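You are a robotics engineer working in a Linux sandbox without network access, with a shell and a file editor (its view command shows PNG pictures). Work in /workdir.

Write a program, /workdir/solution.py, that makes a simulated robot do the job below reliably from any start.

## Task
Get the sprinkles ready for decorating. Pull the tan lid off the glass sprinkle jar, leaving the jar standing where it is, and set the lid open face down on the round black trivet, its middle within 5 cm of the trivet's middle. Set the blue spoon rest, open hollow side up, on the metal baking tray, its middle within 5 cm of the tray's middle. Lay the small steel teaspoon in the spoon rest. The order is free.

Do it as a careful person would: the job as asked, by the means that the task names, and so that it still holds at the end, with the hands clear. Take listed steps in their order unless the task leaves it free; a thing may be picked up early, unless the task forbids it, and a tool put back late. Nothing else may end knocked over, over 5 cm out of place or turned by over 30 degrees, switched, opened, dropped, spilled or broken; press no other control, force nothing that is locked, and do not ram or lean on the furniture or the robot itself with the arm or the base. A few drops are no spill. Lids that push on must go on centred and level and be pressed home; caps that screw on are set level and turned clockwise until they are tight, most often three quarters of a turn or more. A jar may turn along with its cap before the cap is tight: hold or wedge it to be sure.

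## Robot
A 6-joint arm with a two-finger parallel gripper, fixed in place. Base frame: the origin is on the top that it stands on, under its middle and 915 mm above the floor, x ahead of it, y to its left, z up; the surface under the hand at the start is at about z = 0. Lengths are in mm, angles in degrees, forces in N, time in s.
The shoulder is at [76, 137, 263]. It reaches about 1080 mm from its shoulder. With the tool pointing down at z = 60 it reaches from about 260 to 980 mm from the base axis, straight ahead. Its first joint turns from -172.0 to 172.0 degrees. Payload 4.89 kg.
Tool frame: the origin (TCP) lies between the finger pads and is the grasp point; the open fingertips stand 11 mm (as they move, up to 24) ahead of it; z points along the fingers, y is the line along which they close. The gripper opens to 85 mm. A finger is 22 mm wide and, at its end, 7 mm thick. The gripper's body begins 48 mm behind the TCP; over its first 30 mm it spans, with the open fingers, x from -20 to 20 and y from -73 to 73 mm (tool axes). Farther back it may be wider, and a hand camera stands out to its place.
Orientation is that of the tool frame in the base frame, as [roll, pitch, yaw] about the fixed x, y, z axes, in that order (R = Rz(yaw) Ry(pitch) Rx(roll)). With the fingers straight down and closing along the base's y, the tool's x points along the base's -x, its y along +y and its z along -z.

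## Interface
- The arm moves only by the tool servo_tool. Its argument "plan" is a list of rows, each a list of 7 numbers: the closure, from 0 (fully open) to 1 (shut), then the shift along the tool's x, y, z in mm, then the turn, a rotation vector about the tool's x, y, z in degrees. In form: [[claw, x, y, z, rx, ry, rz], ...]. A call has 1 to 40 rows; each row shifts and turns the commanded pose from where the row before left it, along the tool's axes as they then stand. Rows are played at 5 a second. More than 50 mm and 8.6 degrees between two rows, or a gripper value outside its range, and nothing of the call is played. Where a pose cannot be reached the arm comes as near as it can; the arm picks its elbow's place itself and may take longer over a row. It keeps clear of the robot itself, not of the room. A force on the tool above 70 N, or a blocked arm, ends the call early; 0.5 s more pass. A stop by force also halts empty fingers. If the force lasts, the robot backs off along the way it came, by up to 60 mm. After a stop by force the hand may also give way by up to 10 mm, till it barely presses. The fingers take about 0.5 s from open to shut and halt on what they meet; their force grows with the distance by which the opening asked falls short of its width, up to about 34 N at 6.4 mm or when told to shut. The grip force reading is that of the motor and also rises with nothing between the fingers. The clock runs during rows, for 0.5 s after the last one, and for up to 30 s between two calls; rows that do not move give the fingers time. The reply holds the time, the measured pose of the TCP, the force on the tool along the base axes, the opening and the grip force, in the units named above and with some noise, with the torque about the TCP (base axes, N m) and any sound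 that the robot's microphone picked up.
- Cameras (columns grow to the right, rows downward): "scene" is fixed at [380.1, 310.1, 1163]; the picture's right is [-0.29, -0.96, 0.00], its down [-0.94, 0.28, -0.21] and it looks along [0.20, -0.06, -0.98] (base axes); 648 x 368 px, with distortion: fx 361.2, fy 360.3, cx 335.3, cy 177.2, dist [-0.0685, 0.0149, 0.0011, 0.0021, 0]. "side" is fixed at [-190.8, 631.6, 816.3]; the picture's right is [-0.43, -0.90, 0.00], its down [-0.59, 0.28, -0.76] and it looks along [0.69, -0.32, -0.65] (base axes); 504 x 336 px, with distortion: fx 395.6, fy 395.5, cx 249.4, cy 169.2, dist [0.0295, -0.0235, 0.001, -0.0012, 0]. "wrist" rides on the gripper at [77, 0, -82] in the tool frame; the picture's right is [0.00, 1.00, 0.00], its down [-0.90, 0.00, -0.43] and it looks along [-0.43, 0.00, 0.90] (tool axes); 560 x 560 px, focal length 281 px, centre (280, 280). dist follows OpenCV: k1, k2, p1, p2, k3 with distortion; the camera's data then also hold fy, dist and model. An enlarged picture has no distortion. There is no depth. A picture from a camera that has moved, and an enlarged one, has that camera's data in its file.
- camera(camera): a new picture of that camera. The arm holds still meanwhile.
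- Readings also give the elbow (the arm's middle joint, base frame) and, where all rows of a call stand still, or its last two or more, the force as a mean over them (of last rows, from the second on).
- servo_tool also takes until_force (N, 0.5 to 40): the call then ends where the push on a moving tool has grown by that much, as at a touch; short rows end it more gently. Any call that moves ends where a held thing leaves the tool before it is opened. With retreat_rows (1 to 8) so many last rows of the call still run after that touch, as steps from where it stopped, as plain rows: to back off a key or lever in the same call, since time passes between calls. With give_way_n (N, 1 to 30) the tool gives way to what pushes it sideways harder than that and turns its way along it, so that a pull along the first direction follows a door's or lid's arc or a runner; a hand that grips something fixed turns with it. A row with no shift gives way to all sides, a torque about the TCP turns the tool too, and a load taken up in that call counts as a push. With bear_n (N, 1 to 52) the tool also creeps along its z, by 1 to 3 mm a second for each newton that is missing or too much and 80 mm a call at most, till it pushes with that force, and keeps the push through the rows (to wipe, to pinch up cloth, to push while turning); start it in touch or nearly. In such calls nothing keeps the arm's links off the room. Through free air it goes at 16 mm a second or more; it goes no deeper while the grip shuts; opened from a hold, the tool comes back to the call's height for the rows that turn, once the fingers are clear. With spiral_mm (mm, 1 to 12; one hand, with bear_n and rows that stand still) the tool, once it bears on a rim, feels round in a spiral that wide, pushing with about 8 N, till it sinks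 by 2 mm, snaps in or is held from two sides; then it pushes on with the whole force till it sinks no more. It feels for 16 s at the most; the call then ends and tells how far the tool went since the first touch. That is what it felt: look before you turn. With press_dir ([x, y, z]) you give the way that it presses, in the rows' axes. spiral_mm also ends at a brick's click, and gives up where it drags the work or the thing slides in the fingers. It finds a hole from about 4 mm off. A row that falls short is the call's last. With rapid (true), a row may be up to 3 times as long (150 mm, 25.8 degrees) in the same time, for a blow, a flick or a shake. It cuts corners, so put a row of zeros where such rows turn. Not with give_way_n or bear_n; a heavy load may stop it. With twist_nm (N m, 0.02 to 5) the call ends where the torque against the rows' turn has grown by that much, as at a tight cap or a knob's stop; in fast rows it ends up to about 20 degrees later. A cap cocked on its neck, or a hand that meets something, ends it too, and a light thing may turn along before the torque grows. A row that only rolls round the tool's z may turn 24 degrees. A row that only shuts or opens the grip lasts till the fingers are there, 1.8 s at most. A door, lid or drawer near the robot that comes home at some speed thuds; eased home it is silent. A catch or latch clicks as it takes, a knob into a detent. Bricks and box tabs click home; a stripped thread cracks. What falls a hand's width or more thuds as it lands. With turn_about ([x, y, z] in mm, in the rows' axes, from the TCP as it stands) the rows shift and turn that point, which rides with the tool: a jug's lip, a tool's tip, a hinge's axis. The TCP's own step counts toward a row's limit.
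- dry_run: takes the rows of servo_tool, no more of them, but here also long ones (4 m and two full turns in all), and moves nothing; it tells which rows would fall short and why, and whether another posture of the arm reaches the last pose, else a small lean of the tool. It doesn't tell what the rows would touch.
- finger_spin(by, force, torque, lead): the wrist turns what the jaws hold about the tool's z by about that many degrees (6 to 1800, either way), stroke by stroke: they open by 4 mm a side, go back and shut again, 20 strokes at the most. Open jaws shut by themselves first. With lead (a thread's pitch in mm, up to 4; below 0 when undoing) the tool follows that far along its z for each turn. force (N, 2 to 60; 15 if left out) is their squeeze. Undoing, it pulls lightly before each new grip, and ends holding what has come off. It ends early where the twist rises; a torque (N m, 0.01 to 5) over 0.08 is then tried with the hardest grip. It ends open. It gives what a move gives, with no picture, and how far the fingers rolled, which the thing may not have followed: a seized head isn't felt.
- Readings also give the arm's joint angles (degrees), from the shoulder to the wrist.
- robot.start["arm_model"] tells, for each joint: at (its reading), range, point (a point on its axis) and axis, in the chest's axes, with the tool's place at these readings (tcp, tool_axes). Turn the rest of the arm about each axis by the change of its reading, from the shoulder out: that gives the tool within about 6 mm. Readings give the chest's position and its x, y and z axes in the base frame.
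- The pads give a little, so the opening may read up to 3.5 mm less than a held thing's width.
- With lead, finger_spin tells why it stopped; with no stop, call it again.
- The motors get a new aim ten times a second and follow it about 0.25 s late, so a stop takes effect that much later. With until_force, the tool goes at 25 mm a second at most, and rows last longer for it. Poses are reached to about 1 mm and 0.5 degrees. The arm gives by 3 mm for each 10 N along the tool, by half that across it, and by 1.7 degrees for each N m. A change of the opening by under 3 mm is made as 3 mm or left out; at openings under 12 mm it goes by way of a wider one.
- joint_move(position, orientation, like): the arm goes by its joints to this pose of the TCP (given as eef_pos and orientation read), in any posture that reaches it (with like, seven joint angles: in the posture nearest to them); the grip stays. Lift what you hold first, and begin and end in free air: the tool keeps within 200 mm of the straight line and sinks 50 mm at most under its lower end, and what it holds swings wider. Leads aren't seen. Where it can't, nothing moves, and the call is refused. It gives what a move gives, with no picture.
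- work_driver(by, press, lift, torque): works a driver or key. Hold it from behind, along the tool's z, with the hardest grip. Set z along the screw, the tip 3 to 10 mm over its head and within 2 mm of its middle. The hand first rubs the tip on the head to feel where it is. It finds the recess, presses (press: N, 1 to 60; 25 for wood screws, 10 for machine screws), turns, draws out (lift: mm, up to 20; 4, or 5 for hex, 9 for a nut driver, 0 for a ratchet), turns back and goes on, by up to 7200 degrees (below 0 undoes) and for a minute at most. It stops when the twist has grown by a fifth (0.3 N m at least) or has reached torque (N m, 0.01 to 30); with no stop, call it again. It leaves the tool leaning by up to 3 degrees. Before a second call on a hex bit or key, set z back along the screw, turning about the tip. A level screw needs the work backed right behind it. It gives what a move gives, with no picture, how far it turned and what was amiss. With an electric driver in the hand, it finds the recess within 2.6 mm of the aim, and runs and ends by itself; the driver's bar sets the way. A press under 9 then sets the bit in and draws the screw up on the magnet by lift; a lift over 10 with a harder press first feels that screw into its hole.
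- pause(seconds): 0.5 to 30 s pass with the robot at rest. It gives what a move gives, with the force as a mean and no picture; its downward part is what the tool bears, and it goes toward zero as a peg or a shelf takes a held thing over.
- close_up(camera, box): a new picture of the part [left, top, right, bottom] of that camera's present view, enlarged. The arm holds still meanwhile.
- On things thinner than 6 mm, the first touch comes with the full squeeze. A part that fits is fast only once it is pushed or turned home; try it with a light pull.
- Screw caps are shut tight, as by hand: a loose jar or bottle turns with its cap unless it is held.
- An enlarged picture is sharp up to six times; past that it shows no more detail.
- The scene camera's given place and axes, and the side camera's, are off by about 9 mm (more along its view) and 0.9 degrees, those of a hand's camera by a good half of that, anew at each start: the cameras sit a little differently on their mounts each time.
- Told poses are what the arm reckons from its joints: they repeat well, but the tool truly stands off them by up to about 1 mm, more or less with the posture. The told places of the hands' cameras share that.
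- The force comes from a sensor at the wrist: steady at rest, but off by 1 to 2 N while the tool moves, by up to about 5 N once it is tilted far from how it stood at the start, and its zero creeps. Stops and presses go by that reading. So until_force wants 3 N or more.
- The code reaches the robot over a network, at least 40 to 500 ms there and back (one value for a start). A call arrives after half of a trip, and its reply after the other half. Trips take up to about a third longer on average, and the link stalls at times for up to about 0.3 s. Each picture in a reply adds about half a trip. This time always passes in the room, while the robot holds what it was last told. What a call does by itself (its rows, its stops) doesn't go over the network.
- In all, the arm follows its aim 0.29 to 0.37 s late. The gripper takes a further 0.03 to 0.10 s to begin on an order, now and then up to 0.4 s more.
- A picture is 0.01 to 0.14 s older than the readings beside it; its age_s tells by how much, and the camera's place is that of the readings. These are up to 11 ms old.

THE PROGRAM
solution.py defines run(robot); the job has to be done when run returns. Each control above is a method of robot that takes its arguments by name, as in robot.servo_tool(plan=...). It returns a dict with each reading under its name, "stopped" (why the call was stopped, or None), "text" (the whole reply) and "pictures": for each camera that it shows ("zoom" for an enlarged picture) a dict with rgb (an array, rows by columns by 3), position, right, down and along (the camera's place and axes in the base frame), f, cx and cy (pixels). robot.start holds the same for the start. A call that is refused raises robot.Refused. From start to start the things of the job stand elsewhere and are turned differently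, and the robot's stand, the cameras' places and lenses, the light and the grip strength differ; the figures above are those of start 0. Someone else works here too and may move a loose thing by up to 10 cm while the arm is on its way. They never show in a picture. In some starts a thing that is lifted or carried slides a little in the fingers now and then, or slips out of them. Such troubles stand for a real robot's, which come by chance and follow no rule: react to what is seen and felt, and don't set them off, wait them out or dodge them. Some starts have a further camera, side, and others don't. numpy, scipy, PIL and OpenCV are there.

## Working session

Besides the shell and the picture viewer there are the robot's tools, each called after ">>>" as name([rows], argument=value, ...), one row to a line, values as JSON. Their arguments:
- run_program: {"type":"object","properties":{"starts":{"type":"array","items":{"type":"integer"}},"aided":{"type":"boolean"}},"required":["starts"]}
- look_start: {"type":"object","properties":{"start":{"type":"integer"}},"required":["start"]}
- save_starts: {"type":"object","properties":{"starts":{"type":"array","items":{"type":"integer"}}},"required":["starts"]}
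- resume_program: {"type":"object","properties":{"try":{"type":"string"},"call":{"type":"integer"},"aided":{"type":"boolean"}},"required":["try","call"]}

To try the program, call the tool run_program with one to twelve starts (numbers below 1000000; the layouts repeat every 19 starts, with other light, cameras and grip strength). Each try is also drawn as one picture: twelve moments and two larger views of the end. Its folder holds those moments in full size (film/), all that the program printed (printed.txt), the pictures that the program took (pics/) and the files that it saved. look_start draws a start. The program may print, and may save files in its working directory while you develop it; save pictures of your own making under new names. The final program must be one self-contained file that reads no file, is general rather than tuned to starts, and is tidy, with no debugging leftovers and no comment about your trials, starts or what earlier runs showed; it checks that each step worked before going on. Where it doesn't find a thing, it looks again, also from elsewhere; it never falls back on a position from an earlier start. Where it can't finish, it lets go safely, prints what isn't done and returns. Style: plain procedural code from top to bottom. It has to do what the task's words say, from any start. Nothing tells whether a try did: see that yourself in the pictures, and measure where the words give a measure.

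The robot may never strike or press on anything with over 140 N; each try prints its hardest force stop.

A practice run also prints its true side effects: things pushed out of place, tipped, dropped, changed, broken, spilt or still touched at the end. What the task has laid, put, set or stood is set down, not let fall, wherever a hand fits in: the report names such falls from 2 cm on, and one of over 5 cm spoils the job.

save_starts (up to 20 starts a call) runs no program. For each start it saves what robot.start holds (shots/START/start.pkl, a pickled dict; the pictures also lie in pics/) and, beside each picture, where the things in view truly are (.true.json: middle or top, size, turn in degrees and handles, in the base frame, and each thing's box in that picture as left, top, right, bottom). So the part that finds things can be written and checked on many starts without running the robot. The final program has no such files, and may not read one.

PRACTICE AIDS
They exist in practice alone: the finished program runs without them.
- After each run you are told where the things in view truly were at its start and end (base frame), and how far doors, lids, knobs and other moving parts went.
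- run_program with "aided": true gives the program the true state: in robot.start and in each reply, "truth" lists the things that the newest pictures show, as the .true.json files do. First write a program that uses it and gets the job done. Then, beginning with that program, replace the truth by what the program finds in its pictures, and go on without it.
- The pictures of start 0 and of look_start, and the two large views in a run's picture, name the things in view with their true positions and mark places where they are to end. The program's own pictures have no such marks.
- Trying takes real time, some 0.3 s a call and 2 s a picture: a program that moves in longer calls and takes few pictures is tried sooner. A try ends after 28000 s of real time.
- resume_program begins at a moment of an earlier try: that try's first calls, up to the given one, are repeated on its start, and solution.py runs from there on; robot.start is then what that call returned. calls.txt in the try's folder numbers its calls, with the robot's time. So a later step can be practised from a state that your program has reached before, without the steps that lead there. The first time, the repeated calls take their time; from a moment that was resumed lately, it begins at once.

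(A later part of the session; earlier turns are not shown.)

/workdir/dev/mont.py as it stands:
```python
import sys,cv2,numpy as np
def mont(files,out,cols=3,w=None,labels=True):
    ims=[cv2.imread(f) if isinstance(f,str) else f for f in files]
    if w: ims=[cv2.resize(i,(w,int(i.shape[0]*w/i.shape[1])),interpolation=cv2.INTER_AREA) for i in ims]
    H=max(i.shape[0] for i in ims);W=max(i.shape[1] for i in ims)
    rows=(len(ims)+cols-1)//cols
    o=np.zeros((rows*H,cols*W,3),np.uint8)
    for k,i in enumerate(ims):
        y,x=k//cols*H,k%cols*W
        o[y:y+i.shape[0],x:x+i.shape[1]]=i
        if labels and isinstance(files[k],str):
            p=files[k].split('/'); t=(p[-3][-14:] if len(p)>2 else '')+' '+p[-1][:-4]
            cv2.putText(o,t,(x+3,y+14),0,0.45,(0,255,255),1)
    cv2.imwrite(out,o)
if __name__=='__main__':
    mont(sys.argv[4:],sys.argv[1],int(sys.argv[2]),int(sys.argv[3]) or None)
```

>>> run_program(starts=[421,422,423,424,426,427,428,438,439,441,444,458], aided=false)

```text
start 421: the program ran to its end; ended at 218 s after 176 calls; force stops 0; side effects: none; picture: runs/046_start421/film.png
truly, at the start (base frame, mm): sprinkle jar middle [882.0, -150.0, 47.0], turned -104.0 degrees; lid middle [882.0, -150.0, 97.0], turned -104.0 degrees; trivet top [416.0, 29.0, 18.0], turned 27.0 degrees; spoon rest middle [505.0, -600.0, 14.0], turned -6.0 degrees; baking sheet top [643.0, -308.0, 4.0], turned -60.0 degrees; teaspoon middle [905.0, 14.0, 7.0], turned 135.0 degrees; wafer bowl middle [750.0, 28.0, 34.0], turned 135.0 degrees; trivet middle [416.0, 29.0, 9.0], turned 27.0 degrees; plain pretzel middle [505.0, 204.0, 31.0], turned 137.0 degrees; plain pretzel middle [498.0, 210.0, 35.0], turned 23.0 degrees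; plain pretzel middle [489.0, 210.0, 39.0], turned 150.0 degrees; baking tray middle [643.0, -308.0, 9.0], turned -60.0 degrees; plain pretzel middle [513.0, 213.0, 23.0], turned -107.0 degrees; plain pretzel middle [506.0, 204.0, 18.0], turned -8.0 degrees; plain pretzel middle [531.0, 244.0, 40.0], turned -111.0 degrees; plain pretzel middle [504.0, 201.0, 9.0], turned 155.0 degrees
truly, at the end (base frame, mm): sprinkle jar middle [883.0, -149.0, 47.0], turned -104.0 degrees; lid middle [416.0, 30.0, 31.0], turned -104.0 degrees; trivet top [416.0, 29.0, 18.0], turned 27.0 degrees; spoon rest middle [641.0, -305.0, 18.0], turned 118.0 degrees; baking sheet top [643.0, -308.0, 4.0], turned -60.0 degrees; teaspoon middle [637.0, -293.0, 22.0], turned 118.0 degrees; baking tray middle [643.0, -308.0, 9.0], turned -60.0 degrees; wafer bowl middle [750.0, 28.0, 34.0], turned 135.0 degrees
truly, parts that move: first island drawer slides from 0 (shut) to 420 (open) mm: 0 at the start, 0 to 0 on the way, 0 at the end
Done.

start 422: the program ran to its end; ended at 396 s after 286 calls; force stops 0; side effects: none; picture: runs/046_start422/film.png
truly, at the start (base frame, mm): sprinkle jar middle [766.0, 105.0, 47.0], turned -123.0 degrees; lid middle [766.0, 105.0, 97.0], turned -123.0 degrees; trivet top [12.0, 316.0, 19.0], turned -13.0 degrees; spoon rest middle [324.0, -322.0, 14.0], turned -118.0 degrees; baking sheet top [365.0, 66.0, 4.0], turned 123.0 degrees; teaspoon middle [588.0, 427.0, 7.0], turned -39.0 degrees; wafer bowl middle [537.0, 311.0, 34.0], turned 135.0 degrees; plain pretzel middle [293.0, 487.0, 31.0], turned 137.0 degrees; plain pretzel middle [277.0, 493.0, 39.0], turned 150.0 degrees; plain pretzel middle [286.0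, 493.0, 35.0], turned 23.0 degrees; baking tray middle [365.0, 66.0, 9.0], turned 123.0 degrees; plain pretzel middle [301.0, 495.0, 23.0], turned -107.0 degrees; plain pretzel middle [294.0, 486.0, 18.0], turned -8.0 degrees; pretzel bag middle [263.0, 527.0, 49.0]; plain pretzel middle [319.0, 527.0, 40.0], turned -111.0 degrees; plain pretzel middle [315.0, 518.0, 28.0], turned 65.0 degrees
truly, at the end (base frame, mm): sprinkle jar middle [766.0, 110.0, 47.0], turned -123.0 degrees; lid middle [12.0, 316.0, 32.0], turned -48.0 degrees; trivet top [12.0, 316.0, 19.0], turned -13.0 degrees; spoon rest middle [371.0, 72.0, 18.0], turned 122.0 degrees; baking sheet top [365.0, 66.0, 4.0], turned 123.0 degrees; teaspoon middle [367.0, 86.0, 22.0], turned 125.0 degrees; baking tray middle [365.0, 66.0, 9.0], turned 123.0 degrees; wafer bowl middle [537.0, 311.0, 34.0], turned 135.0 degrees
Done.

start 423: the program ran to its end; ended at 271 s after 158 calls; force stops 0; side effects: none; picture: runs/046_start423/film.png
truly, at the start (base frame, mm): sprinkle jar middle [921.0, -165.0, 47.0], turned 18.0 degrees; lid middle [921.0, -165.0, 97.0], turned 18.0 degrees; trivet top [249.0, -16.0, 18.0], turned -44.0 degrees; spoon rest middle [287.0, -334.0, 14.0], turned -176.0 degrees; baking sheet top [677.0, -346.0, 4.0], turned 136.0 degrees; teaspoon middle [905.0, 14.0, 7.0], turned 135.0 degrees; plain pretzel middle [489.0, 210.0, 39.0], turned 150.0 degrees; plain pretzel middle [498.0, 210.0, 35.0], turned 23.0 degrees; plain pretzel middle [505.0, 204.0, 31.0], turned 137.0 degrees; pretzel bag middle [475.0, 244.0, 49.0]; plain pretzel middle [506.0, 204.0, 18.0], turned -8.0 degrees; plain pretzel middle [513.0, 213.0, 23.0], turned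 -107.0 degrees; trivet middle [249.0, -16.0, 9.0], turned -44.0 degrees; plain pretzel middle [504.0, 201.0, 9.0], turned 155.0 degrees; plain pretzel middle [467.0, 233.0, 32.0], turned -147.0 degrees; plain pretzel middle [481.0, 218.0, 12.0], turned -92.0 degrees
truly, at the end (base frame, mm): sprinkle jar middle [914.0, -164.0, 47.0], turned 17.0 degrees; lid middle [248.0, -16.0, 31.0], turned -72.0 degrees; trivet top [249.0, -16.0, 18.0], turned -44.0 degrees; spoon rest middle [684.0, -347.0, 18.0], turned 136.0 degrees; baking sheet top [677.0, -346.0, 4.0], turned 136.0 degrees; teaspoon middle [674.0, -338.0, 22.0], turned 135.0 degrees; baking tray middle [677.0, -346.0, 9.0], turned 136.0 degrees; wafer bowl middle [750.0, 28.0, 34.0], turned 135.0 degrees
Done.

start 424: the program ran to its end; ended at 269 s after 177 calls; force stops 0; side effects: none; picture: runs/046_start424/film.png
truly, at the start (base frame, mm): sprinkle jar middle [744.0, 547.0, 47.0], turned 20.0 degrees; lid middle [744.0, 547.0, 97.0], turned 20.0 degrees; trivet top [285.0, 168.0, 18.0], turned -155.0 degrees; spoon rest middle [639.0, -78.0, 14.0], turned 137.0 degrees; baking sheet top [630.0, 275.0, 4.0], turned -178.0 degrees; teaspoon middle [630.0, 650.0, 7.0], turned 180.0 degrees; plain pretzel middle [197.0, 494.0, 39.0], turned -165.0 degrees; plain pretzel middle [213.0, 501.0, 31.0], turned -178.0 degrees; plain pretzel middle [204.0, 501.0, 35.0], turned 68.0 degrees; wafer bowl middle [510.0, 550.0, 34.0], turned 180.0 degrees; plain pretzel middle [214.0, 502.0, 18.0], turned 37.0 degrees; plain pretzel middle [213.0, 513.0, 23.0], turned -62.0 degrees; pretzel bag middle [164.0, 508.0, 49.0]; plain pretzel middle [214.0, 498.0, 9.0], turned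 -160.0 degrees; trivet middle [285.0, 168.0, 9.0], turned -155.0 degrees; plain pretzel middle [204.0, 548.0, 40.0], turned -66.0 degrees
truly, at the end (base frame, mm): sprinkle jar middle [743.0, 547.0, 47.0], turned 23.0 degrees; lid middle [286.0, 168.0, 31.0], turned -79.0 degrees; trivet top [285.0, 168.0, 18.0], turned -155.0 degrees; spoon rest middle [625.0, 277.0, 18.0], turned -178.0 degrees; baking sheet top [630.0, 275.0, 4.0], turned -178.0 degrees; teaspoon middle [612.0, 276.0, 22.0], turned -179.0 degrees; baking tray middle [630.0, 275.0, 9.0], turned -178.0 degrees; wafer bowl middle [510.0, 550.0, 34.0], turned 180.0 degrees; trivet middle [285.0, 168.0, 9.0], turned -155.0 degrees
truly, parts that move: first island drawer slides from 0 (shut) to 420 (open) mm: 0 at the start, 0 to 0 on the way, 0 at the end
Done.

start 426: the program ran to its end; ended at 223 s after 169 calls; force stops 0; side effects: none; picture: runs/046_start426/film.png
truly, at the start (base frame, mm): sprinkle jar middle [909.0, -114.0, 47.0], turned 91.0 degrees; lid middle [909.0, -114.0, 97.0], turned 91.0 degrees; trivet top [263.0, -31.0, 18.0], turned -41.0 degrees; spoon rest middle [412.0, -327.0, 14.0], turned 125.0 degrees; baking sheet top [675.0, -216.0, 4.0], turned 137.0 degrees; teaspoon middle [940.0, 49.0, 7.0], turned 135.0 degrees; trivet middle [263.0, -31.0, 9.0], turned -41.0 degrees; baking tray middle [675.0, -216.0, 9.0], turned 137.0 degrees
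truly, at the end (base frame, mm): sprinkle jar middle [903.0, -113.0, 47.0], turned 91.0 degrees; lid middle [262.0, -31.0, 31.0], turned 1.0 degrees; trivet top [263.0, -31.0, 18.0], turned -41.0 degrees; spoon rest middle [676.0, -207.0, 18.0], turned 136.0 degrees; baking sheet top [675.0, -216.0, 4.0], turned 137.0 degrees; teaspoon middle [667.0, -198.0, 22.0], turned 136.0 degrees; baking tray middle [675.0, -216.0, 9.0], turned 137.0 degrees; wafer bowl middle [785.0, 64.0, 34.0], turned 135.0 degrees
truly, parts that move: first island drawer slides from 0 (shut) to 420 (open) mm: 0 at the start, 0 to 0 on the way, 0 at the end
Done.

start 427: the program ran to its end; ended at 280 s after 176 calls; force stops 0; side effects: none; picture: runs/046_start427/film.png
truly, at the start (base frame, mm): sprinkle jar middle [931.0, -94.0, 47.0], turned 103.0 degrees; lid middle [931.0, -94.0, 97.0], turned 103.0 degrees; trivet top [335.0, 139.0, 19.0], turned -52.0 degrees; spoon rest middle [293.0, -262.0, 14.0], turned -128.0 degrees; baking sheet top [742.0, -309.0, 4.0], turned -129.0 degrees; teaspoon middle [940.0, 49.0, 7.0], turned 135.0 degrees; baking tray middle [742.0, -309.0, 9.0], turned -129.0 degrees
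truly, at the end (base frame, mm): sprinkle jar middle [931.0, -95.0, 47.0], turned 102.0 degrees; lid middle [333.0, 140.0, 32.0], turned 116.0 degrees; trivet top [336.0, 139.0, 19.0], turned -52.0 degrees; spoon rest middle [746.0, -307.0, 18.0], turned -129.0 degrees; baking sheet top [742.0, -309.0, 4.0], turned -129.0 degrees; teaspoon middle [738.0, -314.0, 22.0], turned -129.0 degrees; baking tray middle [742.0, -309.0, 9.0], turned -129.0 degrees; wafer bowl middle [785.0, 64.0, 34.0], turned 135.0 degrees
Done.

start 428: the program ran to its end; ended at 281 s after 223 calls; force stops 0; side effects: none; picture: runs/046_start428/film.png
truly, at the start (base frame, mm): sprinkle jar middle [935.0, -112.0, 47.0], turned -8.0 degrees; lid middle [935.0, -112.0, 97.0], turned -8.0 degrees; trivet top [249.0, 124.0, 19.0], turned -80.0 degrees; spoon rest middle [400.0, -355.0, 14.0], turned -118.0 degrees; baking sheet top [640.0, -180.0, 4.0], turned 137.0 degrees; teaspoon middle [843.0, 185.0, 7.0], turned 124.0 degrees
truly, at the end (base frame, mm): sprinkle jar middle [933.0, -109.0, 47.0], turned -9.0 degrees; lid middle [249.0, 124.0, 32.0], turned -95.0 degrees; trivet top [249.0, 124.0, 19.0], turned -80.0 degrees; spoon rest middle [639.0, -174.0, 18.0], turned 135.0 degrees; baking sheet top [640.0, -180.0, 4.0], turned 137.0 degrees; teaspoon middle [630.0, -164.0, 22.0], turned 135.0 degrees; baking tray middle [640.0, -180.0, 9.0], turned 137.0 degrees; wafer bowl middle [750.0, 99.0, 34.0], turned 135.0 degrees
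the lid has not come off
Done.

start 438: the program ran to its end; ended at 306 s after 308 calls; force stops 0; side effects: none; picture: runs/046_start438/film.png
truly, at the start (base frame, mm): sprinkle jar middle [720.0, 57.0, 47.0], turned -87.0 degrees; lid middle [720.0, 57.0, 97.0], turned -87.0 degrees; trivet top [129.0, 234.0, 18.0], turned 102.0 degrees; spoon rest middle [330.0, -287.0, 14.0], turned 101.0 degrees; baking sheet top [440.0, -11.0, 4.0], turned 135.0 degrees; teaspoon middle [759.0, 128.0, 7.0], turned -45.0 degrees; baking tray middle [440.0, -11.0, 9.0], turned 135.0 degrees; wafer bowl middle [608.0, 240.0, 34.0], turned 135.0 degrees
truly, at the end (base frame, mm): sprinkle jar middle [719.0, 62.0, 47.0], turned -87.0 degrees; lid middle [128.0, 234.0, 31.0], turned -27.0 degrees; trivet top [129.0, 234.0, 18.0], turned 102.0 degrees; spoon rest middle [441.0, -2.0, 18.0], turned 134.0 degrees; baking sheet top [440.0, -11.0, 4.0], turned 135.0 degrees; teaspoon middle [433.0, 9.0, 22.0], turned 136.0 degrees; baking tray middle [440.0, -11.0, 9.0], turned 135.0 degrees; wafer bowl middle [608.0, 240.0, 34.0], turned 135.0 degrees
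a move was stopped: stopped in row 4: the held thing left the tool; the commanded pose is now the measured one
Done.

start 439: the program ran to its end; ended at 237 s after 189 calls; force stops 0; side effects: none; picture: runs/046_start439/film.png
truly, at the start (base frame, mm): sprinkle jar middle [827.0, -89.0, 47.0], turned -167.0 degrees; lid middle [827.0, -89.0, 97.0], turned -167.0 degrees; trivet top [260.0, -86.0, 18.0], turned 128.0 degrees; spoon rest middle [507.0, -555.0, 14.0], turned -72.0 degrees; baking sheet top [640.0, -251.0, 4.0], turned 137.0 degrees; teaspoon middle [905.0, 14.0, 7.0], turned 135.0 degrees; plain pretzel middle [489.0, 210.0, 39.0], turned 150.0 degrees; plain pretzel middle [498.0, 210.0, 35.0], turned 23.0 degrees; plain pretzel middle [505.0, 204.0, 31.0], turned 137.0 degrees; pretzel bag middle [475.0, 244.0, 49.0]; plain pretzel middle [513.0, 213.0, 23.0], turned -107.0 degrees; plain pretzel middle [506.0, 204.0, 18.0], turned -8.0 degrees; plain pretzel middle [531.0, 244.0, 40.0], turned -111.0 degrees; plain pretzel middle [467.0, 233.0, 32.0], turned -147.0 degrees; plain pretzel middle [527.0, 235.0, 28.0], turned 65.0 degrees; plain pretzel middle [528.0, 246.0, 34.0], turned -160.0 degrees
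truly, at the end (base frame, mm): sprinkle jar middle [827.0, -90.0, 47.0], turned -167.0 degrees; lid middle [258.0, -84.0, 31.0], turned 162.0 degrees; trivet top [260.0, -86.0, 18.0], turned 128.0 degrees; spoon rest middle [638.0, -247.0, 18.0], turned -42.0 degrees; baking sheet top [640.0, -251.0, 4.0], turned 137.0 degrees; teaspoon middle [646.0, -259.0, 22.0], turned -42.0 degrees; baking tray middle [640.0, -251.0, 9.0], turned 137.0 degrees; wafer bowl middle [750.0, 28.0, 34.0], turned 135.0 degrees
truly, parts that move: first island drawer slides from 0 (shut) to 420 (open) mm: 0 at the start, 0 to 0 on the way, 0 at the end
a move was stopped: stopped in row 7: the held thing left the tool; the commanded pose is now the measured one
Done.

start 441: the program ran to its end; ended at 373 s after 300 calls; force stops 0; side effects: none; picture: runs/046_start441/film.png
truly, at the start (base frame, mm): sprinkle jar middle [766.0, 105.0, 47.0], turned -123.0 degrees; lid middle [766.0, 105.0, 97.0], turned -123.0 degrees; trivet top [12.0, 316.0, 19.0], turned -13.0 degrees; spoon rest middle [324.0, -322.0, 14.0], turned -118.0 degrees; baking sheet top [365.0, 66.0, 4.0], turned 123.0 degrees; teaspoon middle [588.0, 427.0, 7.0], turned -39.0 degrees
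truly, at the end (base frame, mm): sprinkle jar middle [764.0, 111.0, 47.0], turned -124.0 degrees; lid middle [11.0, 316.0, 32.0], turned -48.0 degrees; trivet top [12.0, 316.0, 19.0], turned -13.0 degrees; spoon rest middle [369.0, 72.0, 18.0], turned 122.0 degrees; baking sheet top [365.0, 66.0, 4.0], turned 123.0 degrees; teaspoon middle [363.0, 87.0, 22.0], turned 125.0 degrees; baking tray middle [365.0, 66.0, 9.0], turned 123.0 degrees; wafer bowl middle [537.0, 311.0, 34.0], turned 135.0 degrees
Done.

start 444: the program ran to its end; ended at 198 s after 155 calls; force stops 0; side effects: none; picture: runs/046_start444/film.png
truly, at the start (base frame, mm): sprinkle jar middle [491.0, -379.0, 47.0], turned -66.0 degrees; lid middle [491.0, -379.0, 97.0], turned -66.0 degrees; trivet top [537.0, 271.0, 18.0], turned -50.0 degrees; spoon rest middle [231.0, 214.0, 14.0], turned -51.0 degrees; baking sheet top [315.0, -145.0, 4.0], turned 47.0 degrees; teaspoon middle [580.0, -410.0, 7.0], turned 45.0 degrees; tongs middle [544.0, -608.0, 15.0], turned 138.0 degrees; wafer bowl middle [594.0, -255.0, 34.0], turned 45.0 degrees; baking tray middle [315.0, -145.0, 9.0], turned 47.0 degrees; dipping fork middle [654.0, -548.0, 6.0], turned 129.0 degrees; plain pretzel middle [743.0, -442.0, 10.0], turned 120.0 degrees
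truly, at the end (base frame, mm): sprinkle jar middle [490.0, -380.0, 47.0], turned -65.0 degrees; lid middle [537.0, 271.0, 31.0], turned 10.0 degrees; trivet top [537.0, 271.0, 18.0], turned -50.0 degrees; spoon rest middle [312.0, -156.0, 18.0], turned -132.0 degrees; baking sheet top [315.0, -145.0, 4.0], turned 47.0 degrees; teaspoon middle [300.0, -162.0, 22.0], turned -133.0 degrees; baking tray middle [315.0, -145.0, 9.0], turned 47.0 degrees; wafer bowl middle [594.0, -255.0, 34.0], turned 45.0 degrees
Done.

start 458: the program ran to its end; ended at 183 s after 156 calls; force stops 0; side effects: none; picture: runs/046_start458/film.png
truly, at the start (base frame, mm): sprinkle jar middle [827.0, -89.0, 47.0], turned -167.0 degrees; lid middle [827.0, -89.0, 97.0], turned -167.0 degrees; trivet top [260.0, -86.0, 18.0], turned 128.0 degrees; spoon rest middle [507.0, -555.0, 14.0], turned -72.0 degrees; baking sheet top [640.0, -251.0, 4.0], turned 137.0 degrees; teaspoon middle [905.0, 14.0, 7.0], turned 135.0 degrees
truly, at the end (base frame, mm): sprinkle jar middle [828.0, -90.0, 47.0], turned -167.0 degrees; lid middle [259.0, -85.0, 31.0], turned 133.0 degrees; trivet top [260.0, -86.0, 18.0], turned 128.0 degrees; spoon rest middle [640.0, -247.0, 18.0], turned -44.0 degrees; baking sheet top [640.0, -251.0, 4.0], turned 137.0 degrees; teaspoon middle [647.0, -259.0, 22.0], turned -44.0 degrees; baking tray middle [640.0, -251.0, 9.0], turned 137.0 degrees; wafer bowl middle [750.0, 28.0, 34.0], turned 135.0 degrees
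Done.
```

```bash
cd /workdir; python3 - <<'E'
import sys,cv2,glob,os; sys.path.insert(0,'dev')
from mont import mont
ims=[]
for d in sorted(glob.glob('runs/046_start*')):
    P=sorted(glob.glob(d+'/pics/*_wrist.png')+glob.glob(d+'/pics/*_zoom.png'))
    W=[p for p in P if 'wrist' in p]
    for p in (W[-6],P[-1]):
        im=cv2.imread(p); cv2.putText(im,d[-3:],(5,45),0,1.5,(0,255,255),3); ims.append(im)
mont(ims,'/tmp/a.png',6,260)
ims=[]
for s in (438,439,422,441):
    W=sorted(glob.glob('runs/046_start%d/pics/*_wrist.png'%s))
    for p in W[7:-7]:
        im=cv2.imread(p); cv2.putText(im,'%d:%s'%(s,os.path.basename(p)[:3]),(5,60),0,2,(0,255,255),5); ims.append(im)
mont(ims,'/tmp/b.png',16,112); print(len(ims))
E
cmp solution.py runs/046_start458/solution.py && echo "solution.py is the file that was tried"; grep -nci "truth\|pickle\|debug\|start [0-9]" solution.py; grep -n "print(" solution.py
```

```text
179
solution.py is the file that was tried
0
1111:            print(trouble)
1114:            print(trouble)
1126:        print(trouble)
1135:    print("Not done: " + "; ".join(undone) if undone else "Done.")
```

View /tmp/a.png

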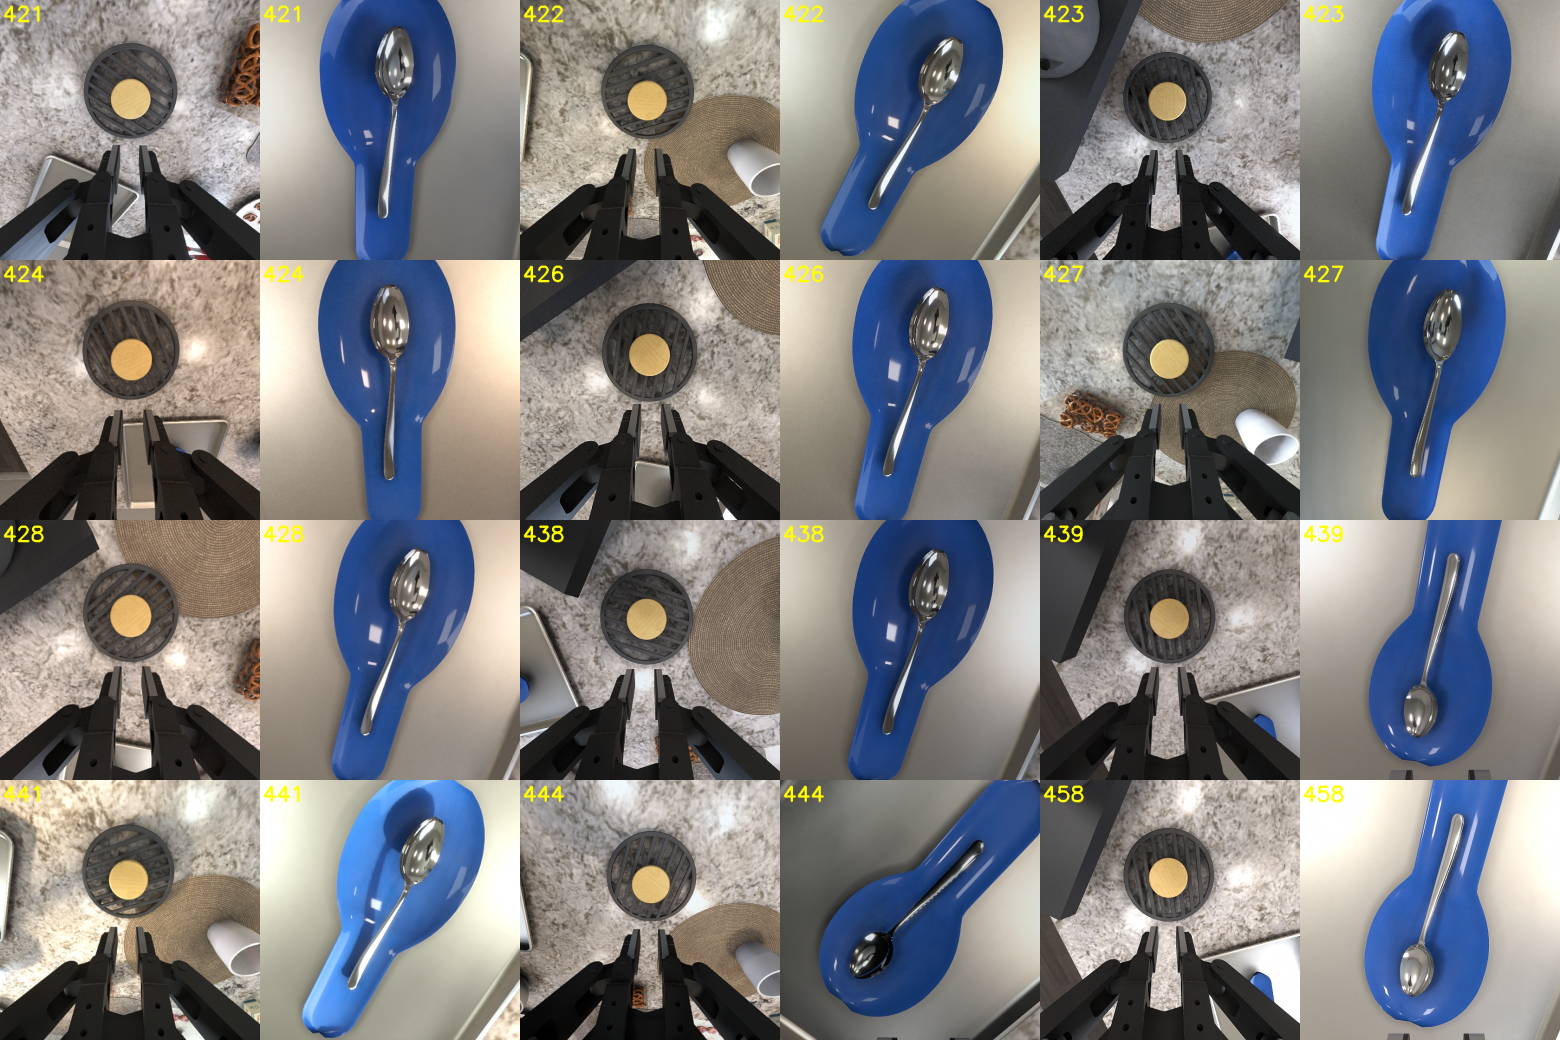

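View /tmp/b.png

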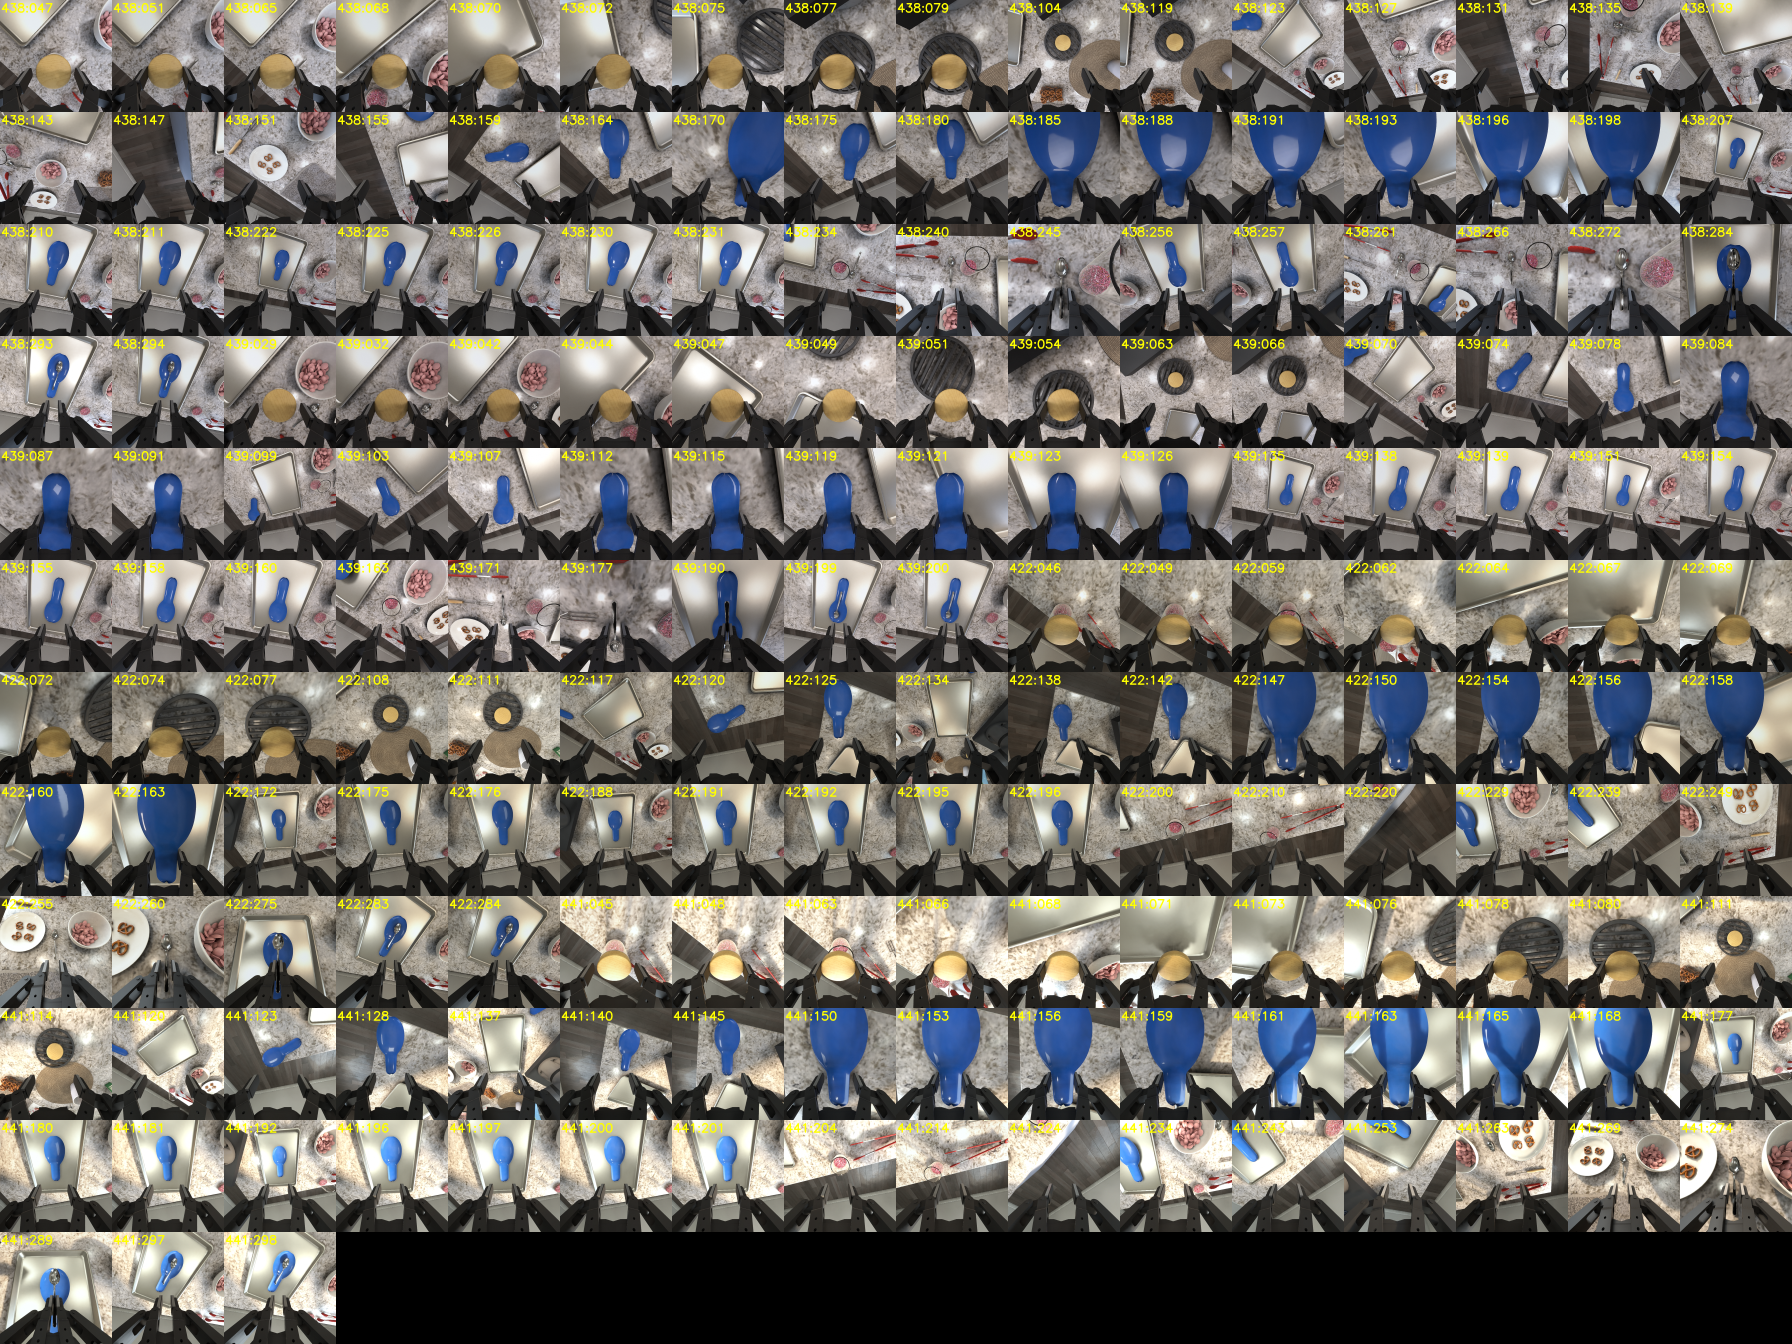

